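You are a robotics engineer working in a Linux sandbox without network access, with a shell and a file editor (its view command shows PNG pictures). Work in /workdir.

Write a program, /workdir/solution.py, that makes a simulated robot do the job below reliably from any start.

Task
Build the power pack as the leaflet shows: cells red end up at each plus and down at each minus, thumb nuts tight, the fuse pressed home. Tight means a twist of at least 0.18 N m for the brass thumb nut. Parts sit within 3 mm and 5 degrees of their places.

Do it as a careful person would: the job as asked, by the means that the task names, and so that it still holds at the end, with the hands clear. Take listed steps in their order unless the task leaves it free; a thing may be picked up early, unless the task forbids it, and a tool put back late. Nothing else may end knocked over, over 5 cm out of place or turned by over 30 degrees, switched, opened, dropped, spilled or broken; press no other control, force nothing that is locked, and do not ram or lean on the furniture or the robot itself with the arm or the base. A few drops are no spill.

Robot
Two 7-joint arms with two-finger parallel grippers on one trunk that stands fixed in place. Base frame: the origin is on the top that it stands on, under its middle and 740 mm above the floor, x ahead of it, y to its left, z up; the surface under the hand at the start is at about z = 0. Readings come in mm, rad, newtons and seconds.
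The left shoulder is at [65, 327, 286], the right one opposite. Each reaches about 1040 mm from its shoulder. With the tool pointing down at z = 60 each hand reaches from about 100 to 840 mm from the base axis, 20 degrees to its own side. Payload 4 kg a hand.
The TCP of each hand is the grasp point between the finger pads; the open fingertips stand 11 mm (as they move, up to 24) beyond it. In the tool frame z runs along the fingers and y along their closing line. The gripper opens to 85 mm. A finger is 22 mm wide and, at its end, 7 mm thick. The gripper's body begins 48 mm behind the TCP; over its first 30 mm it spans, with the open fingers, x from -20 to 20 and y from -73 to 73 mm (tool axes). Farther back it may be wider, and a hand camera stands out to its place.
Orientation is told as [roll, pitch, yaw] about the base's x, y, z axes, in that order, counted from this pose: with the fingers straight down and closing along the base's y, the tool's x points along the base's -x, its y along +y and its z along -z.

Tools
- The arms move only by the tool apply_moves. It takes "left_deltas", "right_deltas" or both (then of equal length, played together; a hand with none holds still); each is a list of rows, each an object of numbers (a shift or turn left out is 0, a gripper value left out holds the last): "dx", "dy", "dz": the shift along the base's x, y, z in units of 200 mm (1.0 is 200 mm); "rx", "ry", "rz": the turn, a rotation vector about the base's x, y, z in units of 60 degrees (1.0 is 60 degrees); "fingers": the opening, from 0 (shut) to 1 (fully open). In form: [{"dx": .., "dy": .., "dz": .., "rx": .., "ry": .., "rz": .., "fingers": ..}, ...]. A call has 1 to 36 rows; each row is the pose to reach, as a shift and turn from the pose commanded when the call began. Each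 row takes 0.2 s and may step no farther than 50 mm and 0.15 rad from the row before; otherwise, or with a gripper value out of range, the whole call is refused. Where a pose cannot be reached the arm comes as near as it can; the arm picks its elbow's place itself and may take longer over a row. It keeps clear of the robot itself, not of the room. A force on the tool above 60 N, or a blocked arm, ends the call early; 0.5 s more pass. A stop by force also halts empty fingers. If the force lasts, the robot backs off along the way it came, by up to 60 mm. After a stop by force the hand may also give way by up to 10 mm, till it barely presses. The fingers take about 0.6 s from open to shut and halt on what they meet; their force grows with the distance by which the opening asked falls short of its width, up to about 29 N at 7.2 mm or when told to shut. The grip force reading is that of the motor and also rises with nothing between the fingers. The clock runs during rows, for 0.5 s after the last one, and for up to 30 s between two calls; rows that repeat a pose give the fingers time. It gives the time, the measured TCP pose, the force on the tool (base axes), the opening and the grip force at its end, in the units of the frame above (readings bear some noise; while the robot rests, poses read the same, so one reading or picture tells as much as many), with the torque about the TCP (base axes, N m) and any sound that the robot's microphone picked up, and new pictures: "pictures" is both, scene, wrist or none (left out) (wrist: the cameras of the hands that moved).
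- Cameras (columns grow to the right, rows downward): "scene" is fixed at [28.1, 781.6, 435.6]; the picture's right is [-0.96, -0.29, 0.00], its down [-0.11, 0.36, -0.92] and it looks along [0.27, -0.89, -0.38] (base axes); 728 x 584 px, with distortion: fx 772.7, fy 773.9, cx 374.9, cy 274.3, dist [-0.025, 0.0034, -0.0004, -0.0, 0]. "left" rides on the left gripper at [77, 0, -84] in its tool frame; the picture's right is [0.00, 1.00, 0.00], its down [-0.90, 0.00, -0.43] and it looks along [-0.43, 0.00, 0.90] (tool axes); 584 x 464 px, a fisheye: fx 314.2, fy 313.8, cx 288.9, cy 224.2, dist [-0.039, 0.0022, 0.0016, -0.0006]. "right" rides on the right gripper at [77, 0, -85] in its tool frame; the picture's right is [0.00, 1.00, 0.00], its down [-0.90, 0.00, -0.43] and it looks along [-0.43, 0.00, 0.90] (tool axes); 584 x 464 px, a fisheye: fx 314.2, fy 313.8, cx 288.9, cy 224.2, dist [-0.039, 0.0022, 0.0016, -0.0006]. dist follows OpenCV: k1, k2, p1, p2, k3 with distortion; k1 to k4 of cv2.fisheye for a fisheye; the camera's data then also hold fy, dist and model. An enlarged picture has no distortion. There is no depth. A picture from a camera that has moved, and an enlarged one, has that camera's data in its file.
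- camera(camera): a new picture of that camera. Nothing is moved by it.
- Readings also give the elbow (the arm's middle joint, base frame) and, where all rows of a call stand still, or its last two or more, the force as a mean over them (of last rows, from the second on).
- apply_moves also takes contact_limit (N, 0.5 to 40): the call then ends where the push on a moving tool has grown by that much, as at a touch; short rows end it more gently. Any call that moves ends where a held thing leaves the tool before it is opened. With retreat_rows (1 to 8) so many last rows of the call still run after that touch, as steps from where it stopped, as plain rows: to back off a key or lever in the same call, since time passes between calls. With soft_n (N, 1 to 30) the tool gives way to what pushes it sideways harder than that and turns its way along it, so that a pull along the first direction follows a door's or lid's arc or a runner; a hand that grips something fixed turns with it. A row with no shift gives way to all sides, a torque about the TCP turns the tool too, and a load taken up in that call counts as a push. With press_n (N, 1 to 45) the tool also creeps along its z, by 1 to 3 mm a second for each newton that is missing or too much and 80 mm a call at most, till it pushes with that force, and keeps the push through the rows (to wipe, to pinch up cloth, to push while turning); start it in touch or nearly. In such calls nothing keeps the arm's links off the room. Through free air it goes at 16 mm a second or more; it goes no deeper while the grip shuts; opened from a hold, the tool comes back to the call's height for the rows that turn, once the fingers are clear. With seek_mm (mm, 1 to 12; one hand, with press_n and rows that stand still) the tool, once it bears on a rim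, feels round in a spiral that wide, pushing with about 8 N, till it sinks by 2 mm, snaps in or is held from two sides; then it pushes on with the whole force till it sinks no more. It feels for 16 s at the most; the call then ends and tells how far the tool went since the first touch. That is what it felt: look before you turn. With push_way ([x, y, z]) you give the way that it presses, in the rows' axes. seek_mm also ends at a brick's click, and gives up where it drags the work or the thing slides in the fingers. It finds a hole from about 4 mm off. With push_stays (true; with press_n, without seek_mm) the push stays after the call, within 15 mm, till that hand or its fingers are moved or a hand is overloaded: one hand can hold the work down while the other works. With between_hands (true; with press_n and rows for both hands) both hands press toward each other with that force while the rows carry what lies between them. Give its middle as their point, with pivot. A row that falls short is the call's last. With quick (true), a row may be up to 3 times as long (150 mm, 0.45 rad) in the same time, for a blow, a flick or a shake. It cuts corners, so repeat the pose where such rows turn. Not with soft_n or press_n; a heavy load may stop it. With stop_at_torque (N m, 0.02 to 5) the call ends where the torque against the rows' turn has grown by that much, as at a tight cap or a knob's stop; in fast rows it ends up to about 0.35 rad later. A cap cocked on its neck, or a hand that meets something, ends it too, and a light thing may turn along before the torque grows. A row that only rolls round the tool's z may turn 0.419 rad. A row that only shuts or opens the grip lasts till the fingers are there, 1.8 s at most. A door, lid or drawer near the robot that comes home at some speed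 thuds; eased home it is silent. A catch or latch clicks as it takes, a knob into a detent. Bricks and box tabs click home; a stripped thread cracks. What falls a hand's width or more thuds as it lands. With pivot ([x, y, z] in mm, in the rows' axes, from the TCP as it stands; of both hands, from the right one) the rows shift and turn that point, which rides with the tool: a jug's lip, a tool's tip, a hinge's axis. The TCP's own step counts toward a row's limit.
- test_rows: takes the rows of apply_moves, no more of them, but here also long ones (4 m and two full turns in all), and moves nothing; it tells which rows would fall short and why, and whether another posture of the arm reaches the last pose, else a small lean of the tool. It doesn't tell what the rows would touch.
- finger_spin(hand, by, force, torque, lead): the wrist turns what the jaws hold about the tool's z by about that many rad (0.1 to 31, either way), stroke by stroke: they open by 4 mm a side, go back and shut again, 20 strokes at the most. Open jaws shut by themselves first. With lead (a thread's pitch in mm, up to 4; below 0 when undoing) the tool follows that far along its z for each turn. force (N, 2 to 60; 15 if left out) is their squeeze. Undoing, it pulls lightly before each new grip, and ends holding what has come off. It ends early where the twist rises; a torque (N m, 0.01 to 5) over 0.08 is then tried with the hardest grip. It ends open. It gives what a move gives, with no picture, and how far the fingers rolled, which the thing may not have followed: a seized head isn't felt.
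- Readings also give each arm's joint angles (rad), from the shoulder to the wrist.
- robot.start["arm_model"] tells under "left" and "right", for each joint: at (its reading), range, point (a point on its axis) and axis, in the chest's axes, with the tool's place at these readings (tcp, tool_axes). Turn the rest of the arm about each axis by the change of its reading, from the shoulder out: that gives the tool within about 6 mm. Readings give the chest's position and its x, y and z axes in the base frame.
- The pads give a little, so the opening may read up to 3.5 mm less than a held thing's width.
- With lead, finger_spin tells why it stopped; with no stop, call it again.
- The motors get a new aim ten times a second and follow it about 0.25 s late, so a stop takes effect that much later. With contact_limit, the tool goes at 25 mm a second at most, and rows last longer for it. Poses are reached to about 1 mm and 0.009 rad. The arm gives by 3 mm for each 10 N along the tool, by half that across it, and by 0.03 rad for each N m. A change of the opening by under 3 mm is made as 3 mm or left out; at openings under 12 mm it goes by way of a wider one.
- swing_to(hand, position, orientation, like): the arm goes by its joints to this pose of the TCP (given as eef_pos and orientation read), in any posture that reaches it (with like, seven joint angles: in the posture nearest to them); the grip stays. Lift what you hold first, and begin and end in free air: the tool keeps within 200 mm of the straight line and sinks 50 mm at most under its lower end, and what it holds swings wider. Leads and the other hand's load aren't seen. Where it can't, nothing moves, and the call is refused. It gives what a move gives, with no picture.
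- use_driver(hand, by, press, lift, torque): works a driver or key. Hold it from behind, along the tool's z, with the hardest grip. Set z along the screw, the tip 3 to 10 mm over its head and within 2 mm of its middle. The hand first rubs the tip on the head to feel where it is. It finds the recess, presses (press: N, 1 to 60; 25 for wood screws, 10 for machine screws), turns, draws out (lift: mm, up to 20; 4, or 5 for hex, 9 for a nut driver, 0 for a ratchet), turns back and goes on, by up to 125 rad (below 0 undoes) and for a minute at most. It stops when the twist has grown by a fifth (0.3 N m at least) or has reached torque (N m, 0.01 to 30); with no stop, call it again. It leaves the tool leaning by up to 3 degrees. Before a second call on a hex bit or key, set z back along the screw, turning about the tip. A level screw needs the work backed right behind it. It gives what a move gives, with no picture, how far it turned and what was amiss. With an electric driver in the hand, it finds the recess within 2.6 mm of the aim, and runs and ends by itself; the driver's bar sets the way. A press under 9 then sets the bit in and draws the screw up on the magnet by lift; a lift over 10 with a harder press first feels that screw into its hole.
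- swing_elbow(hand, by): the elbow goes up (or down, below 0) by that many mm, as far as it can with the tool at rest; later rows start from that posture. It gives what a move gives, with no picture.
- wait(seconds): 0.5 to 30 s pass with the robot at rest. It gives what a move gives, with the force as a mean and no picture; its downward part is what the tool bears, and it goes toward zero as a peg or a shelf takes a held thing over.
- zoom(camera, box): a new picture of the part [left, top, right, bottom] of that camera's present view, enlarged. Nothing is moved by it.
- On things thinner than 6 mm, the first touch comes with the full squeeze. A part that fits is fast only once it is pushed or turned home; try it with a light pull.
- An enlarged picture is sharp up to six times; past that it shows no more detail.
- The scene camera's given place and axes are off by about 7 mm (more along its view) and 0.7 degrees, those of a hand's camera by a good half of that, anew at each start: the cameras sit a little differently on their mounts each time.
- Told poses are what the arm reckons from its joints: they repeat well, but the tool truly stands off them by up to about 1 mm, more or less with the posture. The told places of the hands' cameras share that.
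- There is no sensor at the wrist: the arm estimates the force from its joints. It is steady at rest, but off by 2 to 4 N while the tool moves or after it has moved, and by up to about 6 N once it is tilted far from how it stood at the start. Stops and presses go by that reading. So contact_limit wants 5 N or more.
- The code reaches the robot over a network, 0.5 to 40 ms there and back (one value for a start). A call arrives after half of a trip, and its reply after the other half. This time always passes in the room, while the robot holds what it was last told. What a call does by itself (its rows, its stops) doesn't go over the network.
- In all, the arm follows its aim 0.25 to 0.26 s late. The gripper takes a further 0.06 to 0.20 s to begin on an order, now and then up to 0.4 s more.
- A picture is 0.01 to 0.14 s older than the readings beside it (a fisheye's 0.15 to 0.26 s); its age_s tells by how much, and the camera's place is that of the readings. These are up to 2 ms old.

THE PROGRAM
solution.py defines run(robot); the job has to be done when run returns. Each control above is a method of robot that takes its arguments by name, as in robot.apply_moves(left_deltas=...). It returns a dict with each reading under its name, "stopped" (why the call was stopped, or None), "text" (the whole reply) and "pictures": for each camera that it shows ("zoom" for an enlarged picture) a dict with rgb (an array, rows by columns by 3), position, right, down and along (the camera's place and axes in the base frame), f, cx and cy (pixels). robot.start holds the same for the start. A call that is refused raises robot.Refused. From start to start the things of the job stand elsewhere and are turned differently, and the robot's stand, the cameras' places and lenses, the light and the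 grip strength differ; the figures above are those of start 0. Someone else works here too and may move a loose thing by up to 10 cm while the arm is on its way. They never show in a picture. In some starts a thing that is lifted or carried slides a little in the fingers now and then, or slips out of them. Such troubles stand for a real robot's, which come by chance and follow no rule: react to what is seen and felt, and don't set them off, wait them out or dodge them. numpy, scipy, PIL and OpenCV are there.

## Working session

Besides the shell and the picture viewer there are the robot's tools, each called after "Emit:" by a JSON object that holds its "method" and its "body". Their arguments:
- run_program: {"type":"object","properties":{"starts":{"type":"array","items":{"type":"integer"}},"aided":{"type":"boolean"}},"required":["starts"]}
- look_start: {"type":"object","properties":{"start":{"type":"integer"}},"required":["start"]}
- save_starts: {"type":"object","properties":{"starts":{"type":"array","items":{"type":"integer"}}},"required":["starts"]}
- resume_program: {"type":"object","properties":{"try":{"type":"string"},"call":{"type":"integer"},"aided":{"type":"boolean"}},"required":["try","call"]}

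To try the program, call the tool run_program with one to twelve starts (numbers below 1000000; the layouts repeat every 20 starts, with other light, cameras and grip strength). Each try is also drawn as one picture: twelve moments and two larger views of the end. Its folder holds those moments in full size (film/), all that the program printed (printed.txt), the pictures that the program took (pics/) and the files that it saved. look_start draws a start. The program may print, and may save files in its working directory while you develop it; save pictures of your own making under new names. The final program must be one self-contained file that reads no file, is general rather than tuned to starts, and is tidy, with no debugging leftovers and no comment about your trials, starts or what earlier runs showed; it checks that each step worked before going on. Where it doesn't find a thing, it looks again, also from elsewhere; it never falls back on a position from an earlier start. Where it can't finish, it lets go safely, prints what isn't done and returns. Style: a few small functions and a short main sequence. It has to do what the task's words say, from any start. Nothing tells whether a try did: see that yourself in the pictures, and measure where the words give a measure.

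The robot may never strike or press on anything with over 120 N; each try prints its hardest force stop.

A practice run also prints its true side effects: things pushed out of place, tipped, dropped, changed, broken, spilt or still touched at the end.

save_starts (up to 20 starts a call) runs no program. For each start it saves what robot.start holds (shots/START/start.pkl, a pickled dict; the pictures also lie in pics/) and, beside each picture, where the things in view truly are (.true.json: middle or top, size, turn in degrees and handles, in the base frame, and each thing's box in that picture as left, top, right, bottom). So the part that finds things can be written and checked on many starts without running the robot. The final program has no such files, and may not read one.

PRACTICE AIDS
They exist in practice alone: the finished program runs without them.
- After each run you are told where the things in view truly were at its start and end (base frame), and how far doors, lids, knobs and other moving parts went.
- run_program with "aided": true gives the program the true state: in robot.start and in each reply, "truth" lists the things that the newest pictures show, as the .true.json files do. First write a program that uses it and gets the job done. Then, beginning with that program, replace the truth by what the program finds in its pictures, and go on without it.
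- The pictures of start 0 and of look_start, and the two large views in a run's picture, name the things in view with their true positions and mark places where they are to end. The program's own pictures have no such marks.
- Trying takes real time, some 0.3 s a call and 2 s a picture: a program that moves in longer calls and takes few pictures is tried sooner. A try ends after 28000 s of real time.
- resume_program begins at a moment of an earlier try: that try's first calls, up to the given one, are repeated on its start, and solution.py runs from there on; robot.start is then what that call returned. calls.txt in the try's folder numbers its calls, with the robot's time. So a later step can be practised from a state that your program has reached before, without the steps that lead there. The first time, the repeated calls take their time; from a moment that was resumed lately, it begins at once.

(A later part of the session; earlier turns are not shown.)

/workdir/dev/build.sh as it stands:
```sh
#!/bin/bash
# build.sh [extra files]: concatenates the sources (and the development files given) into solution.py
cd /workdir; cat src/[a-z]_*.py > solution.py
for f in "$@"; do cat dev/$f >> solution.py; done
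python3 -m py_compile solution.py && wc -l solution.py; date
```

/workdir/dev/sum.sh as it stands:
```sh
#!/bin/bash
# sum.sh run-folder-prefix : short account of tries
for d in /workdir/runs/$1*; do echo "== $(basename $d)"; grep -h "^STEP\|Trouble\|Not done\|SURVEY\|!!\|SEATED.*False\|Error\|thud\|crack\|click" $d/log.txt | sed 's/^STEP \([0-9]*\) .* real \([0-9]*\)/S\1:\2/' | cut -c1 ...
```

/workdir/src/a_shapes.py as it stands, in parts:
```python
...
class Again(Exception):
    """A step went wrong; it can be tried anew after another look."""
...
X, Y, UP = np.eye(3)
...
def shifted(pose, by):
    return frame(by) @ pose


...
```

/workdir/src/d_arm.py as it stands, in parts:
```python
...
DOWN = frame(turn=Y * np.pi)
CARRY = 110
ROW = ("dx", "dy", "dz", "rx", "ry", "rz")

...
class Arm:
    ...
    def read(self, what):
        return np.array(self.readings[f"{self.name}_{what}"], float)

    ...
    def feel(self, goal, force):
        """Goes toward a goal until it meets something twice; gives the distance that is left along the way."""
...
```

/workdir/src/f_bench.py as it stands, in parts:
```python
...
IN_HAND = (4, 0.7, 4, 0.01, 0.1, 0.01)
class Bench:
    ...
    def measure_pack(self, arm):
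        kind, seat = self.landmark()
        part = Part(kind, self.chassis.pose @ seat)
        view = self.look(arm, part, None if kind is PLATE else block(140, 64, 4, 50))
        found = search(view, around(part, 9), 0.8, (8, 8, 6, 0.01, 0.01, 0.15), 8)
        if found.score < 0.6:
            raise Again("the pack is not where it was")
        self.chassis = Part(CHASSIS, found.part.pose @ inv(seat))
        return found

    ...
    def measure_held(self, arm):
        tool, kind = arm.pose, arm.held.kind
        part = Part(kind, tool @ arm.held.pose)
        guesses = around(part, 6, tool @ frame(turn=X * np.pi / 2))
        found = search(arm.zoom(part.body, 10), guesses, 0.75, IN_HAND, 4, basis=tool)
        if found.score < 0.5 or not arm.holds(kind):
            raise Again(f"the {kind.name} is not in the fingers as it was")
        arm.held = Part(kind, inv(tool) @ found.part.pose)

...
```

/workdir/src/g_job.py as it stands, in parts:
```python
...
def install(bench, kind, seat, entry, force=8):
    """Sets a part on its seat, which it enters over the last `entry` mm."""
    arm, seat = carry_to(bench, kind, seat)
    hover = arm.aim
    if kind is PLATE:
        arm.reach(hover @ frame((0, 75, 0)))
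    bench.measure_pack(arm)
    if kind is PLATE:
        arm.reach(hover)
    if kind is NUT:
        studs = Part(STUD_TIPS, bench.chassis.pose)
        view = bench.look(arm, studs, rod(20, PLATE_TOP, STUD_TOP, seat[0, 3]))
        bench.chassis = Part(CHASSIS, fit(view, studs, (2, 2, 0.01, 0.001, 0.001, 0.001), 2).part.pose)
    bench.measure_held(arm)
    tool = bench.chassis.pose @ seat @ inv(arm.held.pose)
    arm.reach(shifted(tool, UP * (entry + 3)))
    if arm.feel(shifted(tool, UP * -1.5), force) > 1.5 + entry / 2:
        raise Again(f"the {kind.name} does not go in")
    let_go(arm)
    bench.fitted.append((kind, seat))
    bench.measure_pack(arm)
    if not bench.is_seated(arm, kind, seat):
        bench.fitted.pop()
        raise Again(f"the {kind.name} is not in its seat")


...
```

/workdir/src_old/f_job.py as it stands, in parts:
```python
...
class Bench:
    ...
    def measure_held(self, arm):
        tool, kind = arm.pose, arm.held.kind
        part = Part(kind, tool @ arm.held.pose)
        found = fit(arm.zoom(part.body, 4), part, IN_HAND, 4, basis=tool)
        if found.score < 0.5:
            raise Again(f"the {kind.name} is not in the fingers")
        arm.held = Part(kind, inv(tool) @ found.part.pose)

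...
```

```bash
cd /workdir; cat dev/exp8.py; ls runs | tail -20; grep -v "fit\|test_rows" runs/026_start28/log.txt | tail -32 | cut -c1-220; nproc; free -g
```

```text
def truth_of(name):
    return [(t['centre'], t['yaw'], t['tilt']) for t in _T['truth'] if name in t['name']]
def run(robot):
    bench = Bench(robot); _load(bench, '/workdir/runs/024_start28/step16.pkl')
    seat = frame((0, 0, FUSE_HOME), UP * np.pi / 2)
    arm, seat = carry_to(bench, FUSE, seat)
    bench.measure_pack(arm); bench.measure_held(arm)
    tool = bench.chassis.pose @ seat @ inv(arm.held.pose)
    print('TOOL', tool[:3, 3], truth_of('fuse'), truth_of('plate'))
    arm.reach(shifted(tool, UP * 13))
    bench.measure_held(arm); print(truth_of('fuse'))
    _save(bench, 'fuse_over')
    for dz in range(12, -6, -1):
        arm.play([shifted(tool, UP * dz)] * 3)
        print('DZ', dz, (arm.pose[:3, 3] - tool[:3, 3]).round(1), arm.read('force'))
        if arm.read('force')[2] > 35: break
    arm.view(); print(truth_of('fuse'))
016_start8
017_start8
018_start8
019_start8
020_start8
021_start8
022_start20
022_start21
022_start22
023_start24
023_start25
023_start26
023_start29
023_start35
023_start36
023_start37
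023_start38
024_start28
025_start28
026_start28
DZ 10 [-0.2  0.2  9.7] [ 1.1 -1.3  3.5]
  #48 1172.0 l apply n3  p[384.9 -13.7 116.6] o[   0.8  -45.7 -164.4] F[ 1.8 -1.6  4.3] M[ 0.36 -0.12 -0.26] w29.2/37.1
DZ 9 [-0.2  0.2  9.1] [ 1.8 -1.6  4.3]
  #49 1173.2 l apply n3  p[385.  -13.7 116.1] o[   0.8  -45.8 -164.5] F[ 1.1 -1.6  5.7] M[ 0.35 -0.07 -0.26] w29.2/38.3
DZ 8 [-0.1  0.2  8.6] [ 1.1 -1.6  5.7]
  #50 1174.3 l apply n3  p[385.2 -13.6 115.6] o[   0.8  -45.8 -164.5] F[ 0.9 -1.5  6.5] M[ 0.34 -0.07 -0.26] w29.2/37.9
DZ 7 [0.1 0.3 8.1] [ 0.9 -1.5  6.5]
  #51 1175.4 l apply n3  p[385.3 -13.7 115.1] o[   0.9  -45.9 -164.5] F[ 1.  -1.1  7.1] M[ 0.32  0.   -0.21] w29.2/37.4
DZ 6 [0.2 0.2 7.6] [ 1.  -1.1  7.1]
  #52 1176.5 l apply n3  p[385.3 -13.9 114.4] o[   0.9  -45.9 -164.5] F[ 0.4 -0.4  8. ] M[ 0.31 -0.01 -0.16] w29.2/37.8
DZ 5 [0.2 0.  6.9] [ 0.4 -0.4  8. ]
  #53 1177.6 l apply n3  p[385.4 -13.9 114.3] o[   0.9  -46.  -164.6] F[ 0.3 -0.2  9.8] M[ 0.32  0.02 -0.18] w29.2/37.8
DZ 4 [0.3 0.  6.8] [ 0.3 -0.2  9.8]
  #54 1178.7 l apply n3  p[385.4 -14.  114. ] o[   0.9  -46.  -164.6] F[ 0.4  0.3 11.3] M[ 0.3   0.06 -0.16] w29.2/37.9
DZ 3 [ 0.3 -0.1  6.5] [ 0.4  0.3 11.3]
  #55 1179.9 l apply n3  p[385.6 -14.1 113.1] o[   1.   -46.  -164.6] F[ 1.2  0.8 11. ] M[ 0.18  0.24 -0.12] w29.2/37.9
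DZ 2 [ 0.5 -0.2  5.6] [ 1.2  0.8 11. ]
  #56 1181.0 l apply n3  p[385.6 -14.1 113.1] o[   1.   -46.  -164.6] F[ 1.2  0.8 11.1] M[ 0.18  0.24 -0.13] w29.2/38.0
DZ 1 [ 0.5 -0.2  5.6] [ 1.2  0.8 11.1]
  #57 1182.1 l apply n3  p[385.7 -14.1 112.8] o[   0.9  -46.1 -164.6] F[ 0.8  1.4 12.4] M[ 0.15  0.26 -0.09] w29.2/38.0
DZ 0 [ 0.6 -0.2  5.3] [ 0.8  1.4 12.4]
  #58 1183.2 l apply n3  p[385.5 -14.4 112.4] o[   1.   -46.2 -164.7] F[ 0.5  1.8 14. ] M[ 0.12  0.32 -0.09] w29.2/37.5
DZ -1 [ 0.4 -0.5  4.9] [ 0.5  1.8 14. ]
  #59 1184.3 l apply n3  p[385.5 -14.3 111.9] o[   1.2  -46.2 -164.8] F[ 0.1  0.5 15.6] M[ 0.09  0.24 -0.11] w29.2/38.2
DZ -2 [ 0.4 -0.4  4.4] [ 0.1  0.5 15.6]
  #60 1185.5 l apply n3  p[385.6 -14.4 111.9] o[   1.   -46.3 -164.8] F[-0.2  2.  16.6] M[ 0.11  0.28 -0.13] w29.2/37.9
DZ -3 [ 0.5 -0.5  4.4] [-0.2  2.  16.6]
  #61 1186.6 l apply n3  p[386.  -14.4 108. ] o[   1.   -46.2 -164.7] F[ 1.2 -0.2 13.4] M[ 0.28  0.17 -0.34] w29.2/38.1 heard: snap
DZ -4 [ 0.9 -0.5  0.5] [ 1.2 -0.2 13.4]
  #62 1187.7 l apply n3  p[385.9 -14.3 108. ] o[   1.2  -46.2 -164.8] F[ 1.6 -1.7 13.8] M[ 0.26  0.18 -0.33] w29.2/38.1
DZ -5 [ 0.8 -0.4  0.5] [ 1.6 -1.7 13.8]
[([366.0, -20.0, 93.0], -75.0, 2)]
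2
               total        used        free      shared  buff/cache   available
Mem:               3           0           3           0           0           3
Swap:              0           0           0
```

View /workdir/start0/pics/000_scene.png

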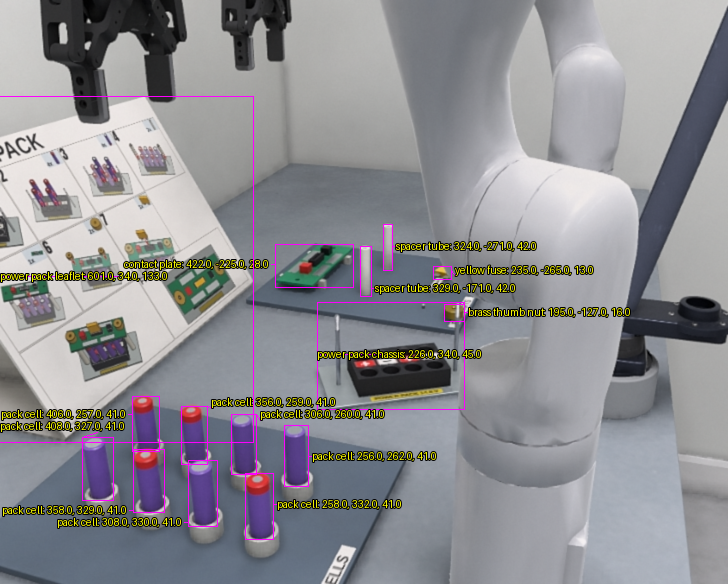

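```bash
cd /workdir; python3 - <<'E'
import re
def sub(f,a,b):
    s=open(f).read(); assert s.count(a)==1,(f,a,s.count(a)); open(f,'w').write(s.replace(a,b))
g='src/g_job.py'; f='src/f_bench.py'
sub(g,"""    if arm.feel(shifted(tool, UP * -1.5), force) > 1.5 + entry / 2:
""","""    if arm.feel(shifted(tool, UP * -force * GIVE), force) > force * GIVE + entry / 2:
""")
sub(g,"9.2, 12\n","9.2, 26\n")
sub('src/d_arm.py',"CARRY = 110\n","CARRY, GIVE = 110, 0.3\n")
sub(f,"if found.score < 0.6:\n            raise Again(\"the pack","if found.score < 0.5:\n            raise Again(\"the pack")
sub(f,"guesses, 0.75, IN_HAND","guesses, 0.65, IN_HAND")
E
dev/build.sh debug.py
```

```text
1254 solution.py
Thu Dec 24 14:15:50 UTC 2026
```

Emit:
{"method": "run_program", "body": {"starts": [44,57,56,46], "aided": true}}

```text
start 44: the program ran to its end; ended at 899 s after 603 calls; force stops 0; side effects: none; picture: runs/027_start44/film.png
truly, at the start (base frame, mm): power pack chassis middle [221.0, -39.0, 45.0], turned 168.0 degrees; pack cell middle [213.0, 261.0, 41.0], turned 16.0 degrees; pack cell middle [265.0, 196.0, 41.0], turned -86.0 degrees; pack cell middle [310.0, 270.0, 41.0], turned -86.0 degrees; pack cell middle [315.0, 200.0, 41.0], turned -86.0 degrees; pack cell middle [360.0, 273.0, 41.0], turned -86.0 degrees; pack cell middle [365.0, 204.0, 41.0], turned -86.0 degrees; pack cell middle [410.0, 277.0, 41.0], turned -86.0 degrees; pack cell middle [415.0, 207.0, 41.0], turned -86.0 degrees; contact plate middle [412.0, -271.0, 28.0], turned -91.0 degrees; spacer tube middle [318.0, -219.0, 42.0], turned -91.0 degrees; spacer tube middle [316.0, -319.0, 42.0], turned -91.0 degrees; brass thumb nut middle [202.0, -138.0, 9.0],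 turned -52.0 degrees; brass thumb nut middle [201.0, -374.0, 16.0], turned -93.0 degrees; yellow fuse middle [187.0, -214.0, 13.0], turned 111.0 degrees; pack cells board middle [338.0, 237.0, 12.0], turned -86.0 degrees
truly, at the end (base frame, mm): power pack chassis middle [221.0, -39.0, 45.0], turned 168.0 degrees; pack cell middle [261.0, -30.0, 40.0], turned 21.0 degrees; pack cell middle [189.0, -14.0, 40.0], turned -85.0 degrees; pack cell middle [182.0, -49.0, 40.0], turned -73.0 degrees; pack cell middle [238.0, -25.0, 40.0], turned -40.0 degrees; pack cell middle [206.0, -54.0, 40.0], turned -80.0 degrees; pack cell middle [213.0, -19.0, 40.0], turned -80.0 degrees; pack cell middle [230.0, -60.0, 40.0], turned 13.0 degrees; pack cell middle [254.0, -64.0, 40.0], turned 20.0 degrees; contact plate middle [277.0, -121.0, 18.0], turned -178.0 degrees; spacer tube middle [288.0, -53.0, 38.0], turned -87.0 degrees; spacer tube middle [155.0, -26.0, 38.0], turned 111.0 degrees; brass thumb nut middle [201.0, -138.0, 9.0], turned -52.0 degrees; brass thumb nut middle [201.0, -374.0, 16.0], turned -93.0 degrees; yellow fuse middle [187.0, -214.0, 13.0], turned 111.0 degrees; blue work shirt middle [296.0, 641.0, 41.0], its own corners (two of the hem, then the upper outer ends) [[340.0, 776.0, 2.0], [314.0, 640.0, 1.0], [220.0, 726.0, 3.0], [374.0, 710.0, 1.0]], the middle of its top edge [288.0, 502.0, 9.0], 13% lying open

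start 57: the program ran to its end; ended at 592 s after 259 calls; force stops 0; side effects: none; picture: runs/027_start57/film.png
truly, at the start (base frame, mm): power pack chassis middle [241.0, 87.0, 45.0], turned -15.0 degrees; pack cell middle [141.0, 319.0, 9.0], turned 90.0 degrees; pack cell middle [260.0, 261.0, 41.0], turned -90.0 degrees; pack cell middle [310.0, 331.0, 41.0], turned -90.0 degrees; pack cell middle [310.0, 261.0, 41.0], turned -90.0 degrees; pack cell middle [360.0, 331.0, 41.0], turned -90.0 degrees; pack cell middle [360.0, 261.0, 41.0], turned -90.0 degrees; pack cell middle [410.0, 331.0, 41.0], turned -90.0 degrees; pack cell middle [410.0, 261.0, 41.0], turned -90.0 degrees; contact plate middle [424.0, -217.0, 28.0], turned -86.0 degrees; spacer tube middle [326.0, -173.0, 42.0], turned -86.0 degrees; spacer tube middle [333.0, -273.0, 42.0], turned -86.0 degrees; brass thumb nut middle [230.0, -145.0, 16.0], turned 42.0 degrees; brass thumb nut middle [248.0, -325.0, 16.0], turned 159.0 degrees; yellow fuse middle [220.0, -246.0, 13.0], turned 1.0 degrees; power pack leaflet middle [609.0, 17.0, 133.0], turned -90.0 degrees
truly, at the end (base frame, mm): power pack chassis middle [241.0, 87.0, 45.0], turned -15.0 degrees; pack cell middle [141.0, 319.0, 9.0], turned 90.0 degrees; pack cell middle [260.0, 261.0, 41.0], turned -90.0 degrees; pack cell middle [310.0, 331.0, 41.0], turned -90.0 degrees; pack cell middle [310.0, 261.0, 41.0], turned -90.0 degrees; pack cell middle [360.0, 331.0, 41.0], turned -90.0 degrees; pack cell middle [360.0, 261.0, 41.0], turned -90.0 degrees; pack cell middle [410.0, 331.0, 41.0], turned -90.0 degrees; pack cell middle [410.0, 261.0, 41.0], turned -90.0 degrees; contact plate middle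 [424.0, -217.0, 28.0], turned -86.0 degrees; spacer tube middle [326.0, -173.0, 42.0], turned -86.0 degrees; spacer tube middle [333.0, -273.0, 42.0], turned -86.0 degrees; brass thumb nut middle [230.0, -145.0, 16.0], turned 42.0 degrees; brass thumb nut middle [248.0, -325.0, 16.0], turned 159.0 degrees; yellow fuse middle [220.0, -246.0, 13.0], turned 1.0 degrees; pack cells board middle [335.0, 296.0, 12.0], turned -90.0 degrees

start 56: the program ran to its end; ended at 592 s after 258 calls; force stops 0; side effects: none; picture: runs/027_start56/film.png
truly, at the start (base frame, mm): power pack chassis middle [167.0, -31.0, 45.0], turned -137.0 degrees; pack cell middle [202.0, 295.0, 41.0], turned -86.0 degrees; pack cell middle [207.0, 225.0, 41.0], turned -86.0 degrees; pack cell middle [252.0, 298.0, 41.0], turned -86.0 degrees; pack cell middle [257.0, 228.0, 41.0], turned -86.0 degrees; pack cell middle [302.0, 301.0, 41.0], turned -86.0 degrees; pack cell middle [307.0, 231.0, 41.0], turned -86.0 degrees; pack cell middle [352.0, 304.0, 41.0], turned -86.0 degrees; pack cell middle [357.0, 234.0, 41.0], turned -86.0 degrees; contact plate middle [372.0, -283.0, 28.0], turned -87.0 degrees; spacer tube middle [275.0, -238.0, 42.0], turned -87.0 degrees; spacer tube middle [280.0, -338.0, 42.0], turned -87.0 degrees; brass thumb nut middle [146.0, -237.0, 16.0], turned -64.0 degrees; brass thumb nut middle [192.0, -337.0, 16.0], turned 74.0 degrees; yellow fuse middle [147.0, -290.0, 13.0], turned -142.0 degrees; power pack leaflet middle [551.0, -3.0, 133.0], turned -90.0 degrees
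truly, at the end (base frame, mm): power pack chassis middle [167.0, -31.0, 45.0], turned -137.0 degrees; pack cell middle [202.0, 295.0, 41.0], turned -86.0 degrees; pack cell middle [207.0, 225.0, 41.0], turned -86.0 degrees; pack cell middle [252.0, 298.0, 41.0], turned -86.0 degrees; pack cell middle [257.0, 228.0, 41.0], turned -86.0 degrees; pack cell middle [302.0, 301.0, 41.0], turned -86.0 degrees; pack cell middle [307.0, 231.0, 41.0], turned -86.0 degrees; pack cell middle [352.0, 304.0, 41.0], turned -86.0 degrees; pack cell middle [357.0, 234.0, 41.0], turned -86.0 degrees; contact plate middle [372.0, -283.0, 28.0], turned -87.0 degrees; spacer tube middle [275.0, -238.0, 42.0], turned -87.0 degrees; spacer tube middle [280.0, -338.0, 42.0], turned -87.0 degrees; brass thumb nut middle [146.0, -237.0, 16.0], turned -64.0 degrees; brass thumb nut middle [192.0, -337.0, 16.0], turned 74.0 degrees; yellow fuse middle [147.0, -290.0, 13.0], turned -142.0 degrees; pack cells board middle [280.0, 264.0, 12.0], turned -86.0 degrees

start 46: the program ran to its end; ended at 597 s after 258 calls; force stops 0; side effects: none; picture: runs/027_start46/film.png
truly, at the start (base frame, mm): power pack chassis middle [206.0, -45.0, 45.0], turned -33.0 degrees; pack cell middle [212.0, 292.0, 41.0], turned -89.0 degrees; pack cell middle [213.0, 222.0, 41.0], turned -89.0 degrees; pack cell middle [262.0, 292.0, 41.0], turned -89.0 degrees; pack cell middle [263.0, 222.0, 41.0], turned -89.0 degrees; pack cell middle [312.0, 293.0, 41.0], turned -89.0 degrees; pack cell middle [313.0, 223.0, 41.0], turned -89.0 degrees; pack cell middle [362.0, 293.0, 41.0], turned -89.0 degrees; pack cell middle [363.0, 223.0, 41.0], turned -89.0 degrees; contact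 plate middle [380.0, -266.0, 28.0], turned -90.0 degrees; spacer tube middle [285.0, -216.0, 42.0], turned -90.0 degrees; spacer tube middle [285.0, -316.0, 42.0], turned -90.0 degrees; brass thumb nut middle [143.0, -167.0, 16.0], turned 32.0 degrees; brass thumb nut middle [195.0, -336.0, 16.0], turned -90.0 degrees; yellow fuse middle [195.0, -266.0, 24.0], turned -90.0 degrees; power pack leaflet middle [560.0, -10.0, 133.0], turned -90.0 degrees
truly, at the end (base frame, mm): power pack chassis middle [206.0, -45.0, 45.0], turned -33.0 degrees; pack cell middle [212.0, 292.0, 41.0], turned -89.0 degrees; pack cell middle [213.0, 222.0, 41.0], turned -89.0 degrees; pack cell middle [262.0, 292.0, 41.0], turned -89.0 degrees; pack cell middle [263.0, 222.0, 41.0], turned -89.0 degrees; pack cell middle [312.0, 293.0, 41.0], turned -89.0 degrees; pack cell middle [313.0, 223.0, 41.0], turned -89.0 degrees; pack cell middle [362.0, 293.0, 41.0], turned -89.0 degrees; pack cell middle [363.0, 223.0, 41.0], turned -89.0 degrees; contact plate middle [380.0, -266.0, 28.0], turned -90.0 degrees; spacer tube middle [285.0, -216.0, 42.0], turned -90.0 degrees; spacer tube middle [285.0, -316.0, 42.0], turned -90.0 degrees; brass thumb nut middle [143.0, -167.0, 16.0], turned 32.0 degrees; brass thumb nut middle [195.0, -336.0, 16.0], turned -90.0 degrees; yellow fuse middle [195.0, -266.0, 24.0], turned -90.0 degrees; pack cells board middle [288.0, 257.0, 12.0], turned -89.0 degrees
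```

```bash
cd /workdir; dev/sum.sh 027
```

```text
== 027_start44
S0:3 
SURVEY leaflet [516. -32.   0.] spots 53 [('cont', 410, -272, 1), ('cell', 415, 207, 1), ('cell', 362, 202, 1), ('cell', 360, 272, 1), ('cell', 212, 262, 1), ('cell', 407, 275, -1), ('cell', 312, 200, -1), ('cell', 262, 195, -1), ('cell', 307, 267, -1), ('fuse', 187, -215, 1), ('thum', 197, -375, 1), ('thum', 205, -132, 1), ('sp
S1:141 S2:212 S3:242 S4:265 S5:294 S6:347 S7:377 S8:401 S9:424 S10:456 S11:489 
Trouble: the left hand did not get there: stopped in row 13 (left hand): the held thing left the tool; the commanded pose is now the measured one.

SURVEY leaflet [512. -28.   0.] spots 50 [('cont', 278, -120, 1), ('fuse', 190, -215, 1), ('thum', 197, -375, 1), ('thum', 262, 197, 1)]

Trouble: no contact plate is within reach.

SURVEY leaflet [512. -16.   0.] spots 50 [('cont', 278, -116, 1), ('fuse', 190, -215, 1), ('thum', 197, -375, 1), ('thum', 412, 210, 1)]

Trouble: no contact plate is within reach.

SURVEY leaflet [516. -20.   0.] spots 58 [('cont', 274, -120, 1), ('fuse', 190, -215, 0), ('thum', 197, -377, 1), ('thum', 412, 205, 1)]

Trouble: no contact plate is within reach.

SURVEY leaflet [512. -16.   0.] spots 55 [('cont', 278, -120, 1), ('fuse', 190, -215, 1), ('thum', 197, -375, 1), ('thum', 407, 275, 1)]

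Trouble: no contact plate is within reach.

SURVEY leaflet [512. -16.   0.] spots 54 [('cont', 278, -120, 1), ('fuse', 192, -212, 1), ('thum', 197, -375, 1), ('thum', 267, 197, 1)]

Trouble: no contact plate is within reach.

Not done: the contact plate; a thumb nut; tightening it; a thumb nut; tightening it; the fuse; pressing it home

== 027_start46
S0:2 
Trouble: the left hand did not get there: out of reach.

SURVEY leaflet [460. -20.   0.] spots 54 [('cont', 378, -272, 1), ('cell', 362, 225, 1), ('cell', 312, 225, 1), ('cell', 312, 295, 1), ('cell', 212, 292, 1), ('cell', 260, 220, -1), ('cell', 362, 295, -1), ('cell', 210, 220, -1), ('cell', 260, 287, -1), ('fuse', 195, -270, 1), ('thum', 142, -172, 1), ('thum', 195, -340, 1), ('sp

Trouble: the left hand did not get there: out of reach.

SURVEY leaflet [460. -20.   0.] spots 54 [('cont', 382, -272, 1), ('cell', 360, 220, 1), ('cell', 312, 225, 1), ('cell', 312, 295, 1), ('cell', 212, 295, 1), ('cell', 260, 220, -1), ('cell', 260, 287, -1), ('cell', 212, 225, -1), ('cell', 362, 295, -1), ('fuse', 195, -262, 1), ('thum', 145, -172, 1), ('thum', 195, -332, 1), ('sp

Trouble: the left hand did not get there: out of reach.

SURVEY leaflet [460. -12.   0.] spots 48 [('cont', 378, -268, 1), ('cell', 312, 295, 1), ('cell', 362, 225, 1), ('cell', 312, 225, 1), ('cell', 212, 292, 1), ('cell', 362, 295, -1), ('cell', 212, 225, -1), ('cell', 262, 220, -1), ('cell', 262, 295, -1), ('fuse', 195, -270, 1), ('thum', 197, -335, 1), ('thum', 142, -172, 1), ('sp

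Trouble: the left hand did not get there: out of reach.

SURVEY leaflet [464. -20.   0.] spots 59 [('cont', 378, -264, 1), ('cell', 312, 295, 1), ('cell', 362, 225, 1), ('cell', 312, 222, 1), ('cell', 212, 292, 1), ('cell', 210, 217, -1), ('cell', 260, 217, -1), ('cell', 362, 292, -1), ('cell', 262, 292, -1), ('fuse', 195, -265, 1), ('thum', 195, -335, 1), ('thum', 142, -165, 1), ('sp

Trouble: the left hand did not get there: out of reach.

SURVEY leaflet [456. -12.   0.] spots 51 [('cont', 378, -272, 1), ('cell', 362, 225, 1), ('cell', 312, 225, 1), ('cell', 212, 292, 1), ('cell', 312, 295, 1), ('cell', 360, 290, -1), ('cell', 212, 220, -1), ('cell', 262, 225, -1), ('cell', 260, 290, -1), ('fuse', 195, -270, 1), ('thum', 195, -340, 1), ('thum', 145, -165, 1), ('sp

Trouble: the left hand did not get there: out of reach.

Not done: finding the parts; a cell at plus; a cell at plus; a cell at plus; a cell at plus; a cell at minus; a cell at minus; a cell at minus; a cell at minus; a spacer tube; a spacer tube; the contact plate; a thumb nut; tightening it; a thumb nut; tightening it; the fuse; pressing it home

== 027_start56
S0:2 
Trouble: the left hand did not get there: out of reach.

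SURVEY leaflet [452. -20.   0.] spots 73 [('cont', 374, -284, 1), ('cell', 357, 237, 1), ('cell', 302, 300, 1), ('cell', 307, 230, 1), ('cell', 202, 292, 1), ('cell', 352, 302, -1), ('cell', 257, 227, -1), ('cell', 210, 227, -1), ('cell', 255, 300, -1), ('fuse', 145, -287, 0), ('thum', 195, -337, 1), ('thum', 150, -237, 1), ('sp

Trouble: the left hand did not get there: out of reach.

SURVEY leaflet [512. -64.   0.] spots 73 [('cont', 370, -280, 1), ('cell', 357, 237, 1), ('cell', 302, 300, 1), ('cell', 307, 235, 1), ('cell', 202, 295, 1), ('cell', 352, 302, -1), ('cell', 257, 232, -1), ('cell', 210, 227, -1), ('cell', 252, 297, -1), ('fuse', 140, -282, 0), ('thum', 142, -232, 1), ('thum', 195, -335, 1), ('sp

Trouble: the left hand did not get there: out of reach.

SURVEY leaflet [452. -12.   0.] spots 70 [('cont', 374, -284, 1), ('cell', 307, 230, 1), ('cell', 357, 232, 1), ('cell', 302, 300, 1), ('cell', 202, 292, 1), ('cell', 352, 302, -1), ('cell', 252, 297, -1), ('cell', 205, 222, -1), ('cell', 260, 227, -1), ('fuse', 142, -280, 0), ('thum', 192, -337, 1), ('thum', 145, -230, 1), ('sp

Trouble: the left hand did not get there: out of reach.

SURVEY leaflet [452. -12.   0.] spots 80 [('cont', 374, -280, 1), ('cell', 357, 232, 1), ('cell', 302, 300, 1), ('cell', 307, 230, 1), ('cell', 202, 292, 1), ('cell', 207, 230, -1), ('cell', 352, 302, -1), ('cell', 252, 295, -1), ('cell', 257, 225, -1), ('fuse', 147, -285, 0), ('thum', 195, -335, 1), ('thum', 142, -232, 1), ('sp

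Trouble: the left hand did not get there: out of reach.

SURVEY leaflet [452. -12.   0.] spots 68 [('cont', 374, -284, 1), ('cell', 357, 232, 1), ('cell', 302, 300, 1), ('cell', 307, 230, 1), ('cell', 202, 292, 1), ('cell', 352, 302, -1), ('cell', 210, 227, -1), ('cell', 260, 230, -1), ('cell', 252, 295, -1), ('fuse', 145, -287, 0), ('thum', 195, -337, 1), ('thum', 150, -237, 1), ('sp

Trouble: the left hand did not get there: out of reach.

Not done: finding the parts; a cell at plus; a cell at plus; a cell at plus; a cell at plus; a cell at minus; a cell at minus; a cell at minus; a cell at minus; a spacer tube; a spacer tube; the contact plate; a thumb nut; tightening it; a thumb nut; tightening it; the fuse; pressing it home

== 027_start57
S0:2 
Trouble: the left hand did not get there: out of reach.

SURVEY leaflet [516.  -8.   0.] spots 59 [('cont', 422, -216, 1), ('cell', 412, 257, 1), ('cell', 362, 327, 1), ('cell', 362, 260, 1), ('cell', 412, 330, -1), ('cell', 312, 330, -1), ('cell', 312, 265, -1), ('cell', 262, 265, -1), ('cell', 162, 317, -1), ('fuse', 217, -247, 0), ('thum', 245, -322, 1), ('thum', 230, -140, 1), ('s

Trouble: the left hand did not get there: out of reach.

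SURVEY leaflet [512.   0.   0.] spots 61 [('cont', 422, -216, 1), ('cell', 412, 260, 1), ('cell', 362, 330, 1), ('cell', 362, 260, 1), ('cell', 260, 260, -1), ('cell', 310, 265, -1), ('cell', 412, 330, -1), ('cell', 312, 330, -1), ('cell', 172, 315, -1), ('fuse', 215, -250, 0), ('thum', 250, -325, 1), ('thum', 230, -140, 1), ('s

Trouble: the left hand did not get there: out of reach.

SURVEY leaflet [516.   4.   0.] spots 54 [('cont', 422, -216, 1), ('cell', 412, 260, 1), ('cell', 362, 330, 1), ('cell', 362, 260, 1), ('cell', 412, 330, -1), ('cell', 312, 330, -1), ('cell', 312, 260, -1), ('cell', 262, 260, -1), ('cell', 150, 320, 1), ('fuse', 217, -247, 0), ('thum', 232, -142, 1), ('thum', 245, -322, 1), ('sp

Trouble: the left hand did not get there: out of reach.

SURVEY leaflet [516.  12.   0.] spots 61 [('cont', 426, -216, 1), ('cell', 412, 260, 1), ('cell', 362, 260, 1), ('cell', 362, 330, 1), ('cell', 312, 260, -1), ('cell', 312, 330, -1), ('cell', 410, 327, -1), ('cell', 262, 260, -1), ('cell', 142, 312, 0), ('fuse', 215, -250, 0), ('thum', 230, -140, 1), ('thum', 250, -325, 1), ('sp

Trouble: the left hand did not get there: out of reach.

SURVEY leaflet [516.  -8.   0.] spots 61 [('cont', 422, -216, 1), ('cell', 412, 260, 1), ('cell', 362, 330, 1), ('cell', 362, 260, 1), ('cell', 412, 330, -1), ('cell', 262, 265, -1), ('cell', 312, 262, -1), ('cell', 312, 330, -1), ('cell', 165, 317, -1), ('fuse', 217, -247, 0), ('thum', 250, -327, 1), ('thum', 232, -142, 1), ('s

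Trouble: the left hand did not get there: out of reach.

Not done: finding the parts; a cell at plus; a cell at plus; a cell at plus; a cell at plus; a cell at minus; a cell at minus; a cell at minus; a cell at minus; a spacer tube; a spacer tube; the contact plate; a thumb nut; tightening it; a thumb nut; tightening it; the fuse; pressing it home
```

View /workdir/runs/027_start44/film.png

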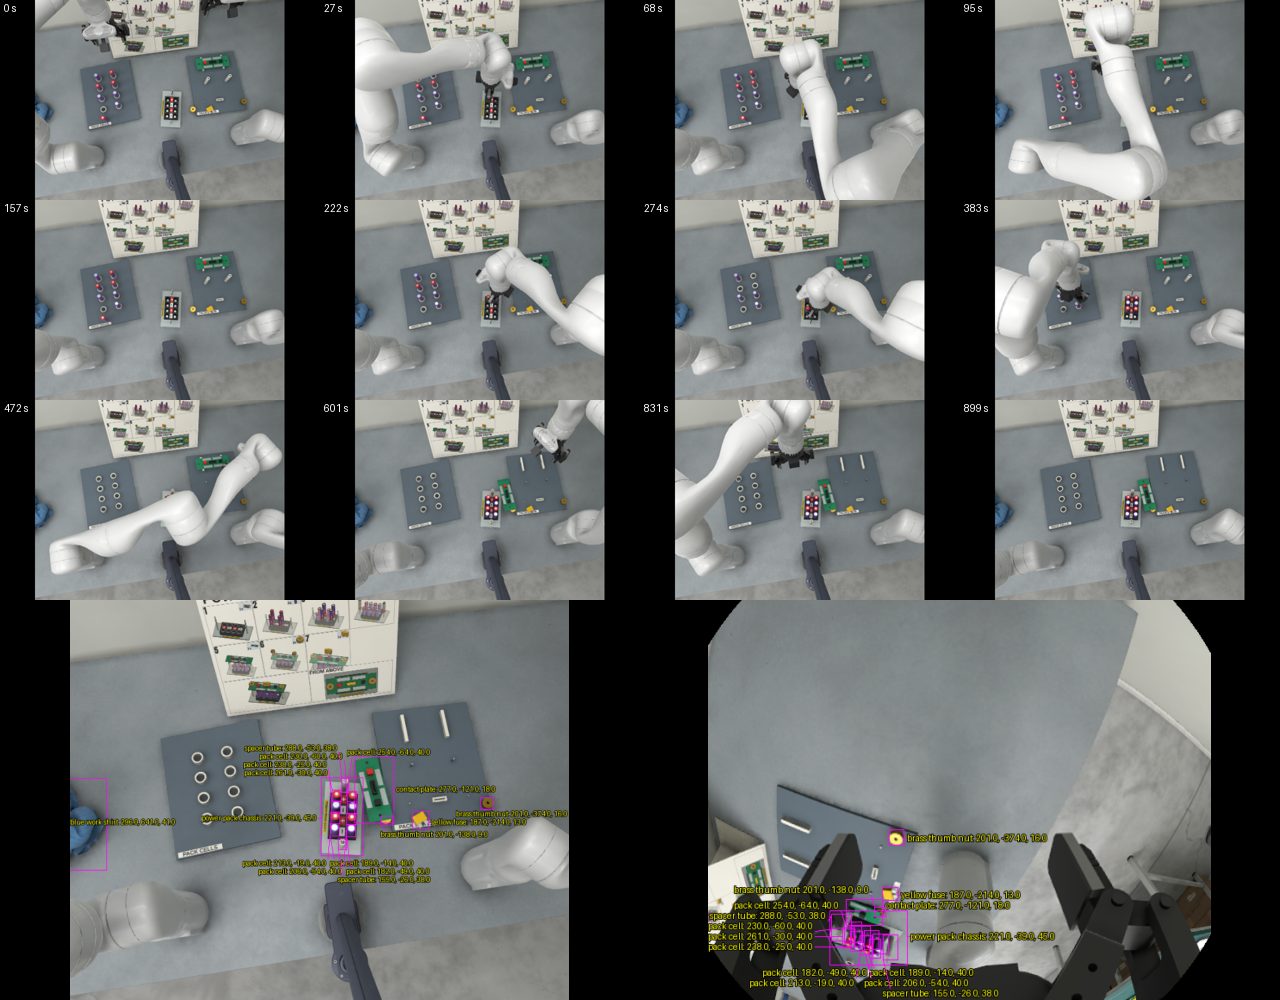

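```bash
cd /workdir; awk '/^STEP 11/,/SURVEY/' runs/027_start44/log.txt | cut -c1-260 | head -50; for s in 46 56 57; do grep -B3 -m1 Trouble runs/027_start$s/log.txt | cut -c1-300; done; ls -la --time-style=full-iso runs/027_*/log.txt; cat runs/027_start44/printed.txt | tail
```

```text
STEP 11 install contact plate real 489
SAVED step11 at call 447
  PLAN contact plate [ 410. -272.   24.] [222.34 -38.77  76.59] ('left', 1.32, 'lean', 10, 10) 0.7s
  #449 508.2 l apply n16  p[ 410.2 -253.7  130.6] o[-0.1 10.2 90. ] F[ 0.8  0.1 -0.5] M[-0.05  0.28 -0.27] w22.8/0.1
  fit228 contact plate s=0.97 at[ 412.68 -270.56   23.9 ] d[ 0.68 -0.56 -0.1 ] turn[-0.   0.  -1.3] z[0. 0. 1.]
  fit229 contact plate s=0.98 at[ 412.68 -270.56   24.04] d[-0.    0.03 -0.  ] turn[-0.  0. -0.] z[0. 0. 1.]
  fit230 contact plate s=0.97 at[ 412.67 -270.54   23.94] d[-0.01  0.02  0.05] turn[-0.1  0.2  0. ] z[0. 0. 1.]
  PLAN contact plate [ 412.68 -270.56   24.04] [222.34 -38.77  76.59] ('left', 0.83, 'lean', 10, 10) 2.0s
  #453 512.2 l apply n1  p[ 409.9 -253.7  130.8] o[-0.2 10.2 89.9] F[ 0.8  0.1 -0.3] M[-0.04  0.28 -0.28] w68.5/0.0
  #454 513.1 l apply n2  p[ 412.7 -252.3  130.8] o[-0.2 10.2 88.9] F[ 1.1 -0.5 -1.1] M[ 0.07  0.17 -0.28] w68.5/0.1
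  #455 514.4 l apply n3  p[ 412.8 -266.6   52.1] o[-0.1 10.1 88.9] F[0.6 0.  0.3] M[ 0.02  0.02 -0.25] w68.5/0.1
  #456 515.4 l apply n2 {'contact_limit': 7} p[ 412.2 -268.8   39.5] o[-0.1 10.2 88.9] F[0.1 0.3 0.8] M[-0.03  0.04 -0.24] w68.5/0.0
  FEEL left 0.1
  #457 516.9 l apply n1  p[ 412.1 -268.9   40. ] o[-0.1 10.2 88.9] F[0.1 0.3 1.1] M[-0.03  0.03 -0.26] w56.0/42.9
  #458 518.0 l apply n3  p[ 412.1 -268.4   64.7] o[-0.1 10.2 88.9] F[ 0.1  0.  -0.1] M[ 0.01 -0.07 -0.27] w56.0/42.8
  #459 519.5 l apply n5  p[ 412.3 -269.1  135.6] o[-0.2 10.2 88.9] F[ 0.4 -0.9  0.2] M[ 0.09  0.13 -0.22] w56.0/42.8
  fit231 contact plate s=0.92 at[ 413.42 -270.24  119.76] d[-0.5  -1.07 -0.2 ] turn[-0.3 -0.2 -0. ] z[ 0. -0.  1.]
  #462 523.8 l apply n16  p[254.6 -75.6 142. ] o[0.4 8.8 4.6] F[ 1.3 -0.6 -0.7] M[ 0.09  0.26 -0.12] w0.0/1.5 stopped in row 13 (left hand): the held thing left the tool; the commanded pose is now the measured one
Trouble: the left hand did not get there: stopped in row 13 (left hand): the held thing left the tool; the commanded pose is now the measured one.
  #463 524.6 l apply n1  p[254.6 -75.7 142.2] o[0.4 8.8 4.7] F[ 1.2 -0.5 -0.5] M[ 0.08  0.32 -0.13] w0.0/34.7
  #464 525.9 l apply n1  p[254.6 -75.7 142.2] o[0.4 8.8 4.7] F[ 1.1 -0.6 -0.5] M[ 0.1   0.3  -0.13] w84.8/0.1
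  #465 526.6 r apply n1  p[ 164.5 -600.3  329.8] o[  0.3   0.  108.7] F[ 1.1  1.7 -1. ] M[-0.21  0.44  0.09] w27.6/0.0
  #466 527.8 r apply n1  p[ 164.5 -600.4  329.7] o[  0.3   0.  108.7] F[ 1.1  1.6 -1.3] M[-0.21  0.45  0.11] w85.3/0.0
  #467 531.1 l apply n14  p[289.8  -0.2 270.5] o[ 0.   0.2 90.6] F[ 0.7 -0.7 -1.7] M[ 0.01  0.03 -0.22] w84.8/0.1
  fit232 chassis s=0.95 at[220.76 -38.4    0.13] d[-0.99  0.3   0.33] turn[ 0.1 -0.3 -0.1] z[ 0. -0.  1.]
  #472 535.8 l apply n9  p[349.4  19.8 270.1] o[  0.2   0.  148.1] F[-0.5 -0.9  0.2] M[-0.04 -0.06 -0.17] w84.8/0.1
  #475 539.6 l apply n11  p[349.2 249.9 269.9] o[   0.2    0.1 -146.2] F[ 0.8  0.  -0.4] M[-0.01  0.15 -0.25] w84.8/0.1
  #478 546.0 l apply n24  p[349.4 250.3 270.2] o[-0.1 -0.1 59.2] F[-0.8 -0.6  1. ] M[ 0.01 -0.08 -0.09] w84.8/0.2
  #481 553.7 l apply n30  p[164.5 600.1 329.9] o[   0.    -0.2 -108.9] F[ 0.6 -0.7  1. ] M[ 0.09  0.05 -0.09] w84.8/0.0
  #482 558.6 r apply n20  p[348.8 -20.  269. ] o[   0.5    0.1 -148.4] F[-1.1 -0.1 -0.9] M[-0.23  0.08 -0.01] w85.3/0.0
  #485 562.4 r apply n11  p[ 348.9 -250.2  269.5] o[  0.5   0.2 145.8] F[ 0.4  0.6 -0.5] M[-0.25  0.42  0.11] w85.3/0.1
  #488 568.9 r apply n24  p[ 348.7 -250.   269.2] o[  0.5   0.1 -59.4] F[ 0.2  0.1 -0.1] M[-0.08  0.12  0.09] w85.3/0.2
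SURVEY leaflet [512. -28.   0.] spots 50 [('cont', 278, -120, 1), ('fuse', 190, -215, 1), ('thum', 197, -375, 1), ('thum', 262, 197, 1)]
  fit5 chassis s=0.99 at[205.9  -43.09   0.5 ] d[-0.36  0.01  0.67] turn[-0.1 -0.   0.1] z[-0.  0.  1.]
  MOUNT [-0.83 -1.1  -8.6 ] [-3.08  2.82 -1.79] 0.28
  #22 41.0 l apply n20  p[159.4 265.7 254. ] o[  -0.1   -0.1 -146. ] F[-1.4  0.1 -0.8] M[-0.1  -0.24 -0.07] w85.3/0.0 left hand out of reach, approached as far as the arm can: row 8 (row 8: the arm would meet the robot's body; short by 21.0 mm and 0.087 rad)
Trouble: the left hand did not get there: out of reach.
  fit6 chassis s=0.99 at[167.15 -32.12   0.47] d[ 0.31 -0.17  0.68] turn[ 0.1  0.  -0. ] z[-0.  0.  1.]
  MOUNT [ 0.62 -2.91 -9.53] [-3.06 -5.06 -0.73] 0.19
  #22 37.6 l apply n21  p[136.  217.4 240.3] o[   0.3    0.  -157.7] F[ 0.1 -0.2 -1.7] M[0.01 0.01 0.1 ] w85.2/0.1 left hand out of reach, approached as far as the arm can: row 6 (row 6: the arm would meet the robot's body; short by 10.0 mm and 0.0 rad)
Trouble: the left hand did not get there: out of reach.
  fit5 chassis s=0.98 at[241.6  85.2   0.2] d[-0.33  0.49  0.43] turn[-0.1 -0.1  0.1] z[-0.  0.  1.]
  MOUNT [-1.19 -0.91 -3.36] [ 2.41  0.63 -1.11] 0.17
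  #23 43.8 l apply n15  p[177.7 287.1 242.7] o[   0.1   -0.3 -122.5] F[-0.7 -0.7 -0.9] M[-0.01 -0.11 -0.12] w85.2/0.0 left hand out of reach, approached as far as the arm can: row 6 (row 6: the arm would meet the robot's body; short by 33.0 mm and 0.122 rad)
Trouble: the left hand did not get there: out of reach.
-rw-r--r-- 1 agent agent 144132 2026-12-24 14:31:26.704270016 +0000 runs/027_start44/log.txt
-rw-r--r-- 1 agent agent  20506 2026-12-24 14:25:58.788588475 +0000 runs/027_start46/log.txt
-rw-r--r-- 1 agent agent  20756 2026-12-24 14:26:06.304588749 +0000 runs/027_start56/log.txt
-rw-r--r-- 1 agent agent  20679 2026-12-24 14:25:56.105593521 +0000 runs/027_start57/log.txt
```

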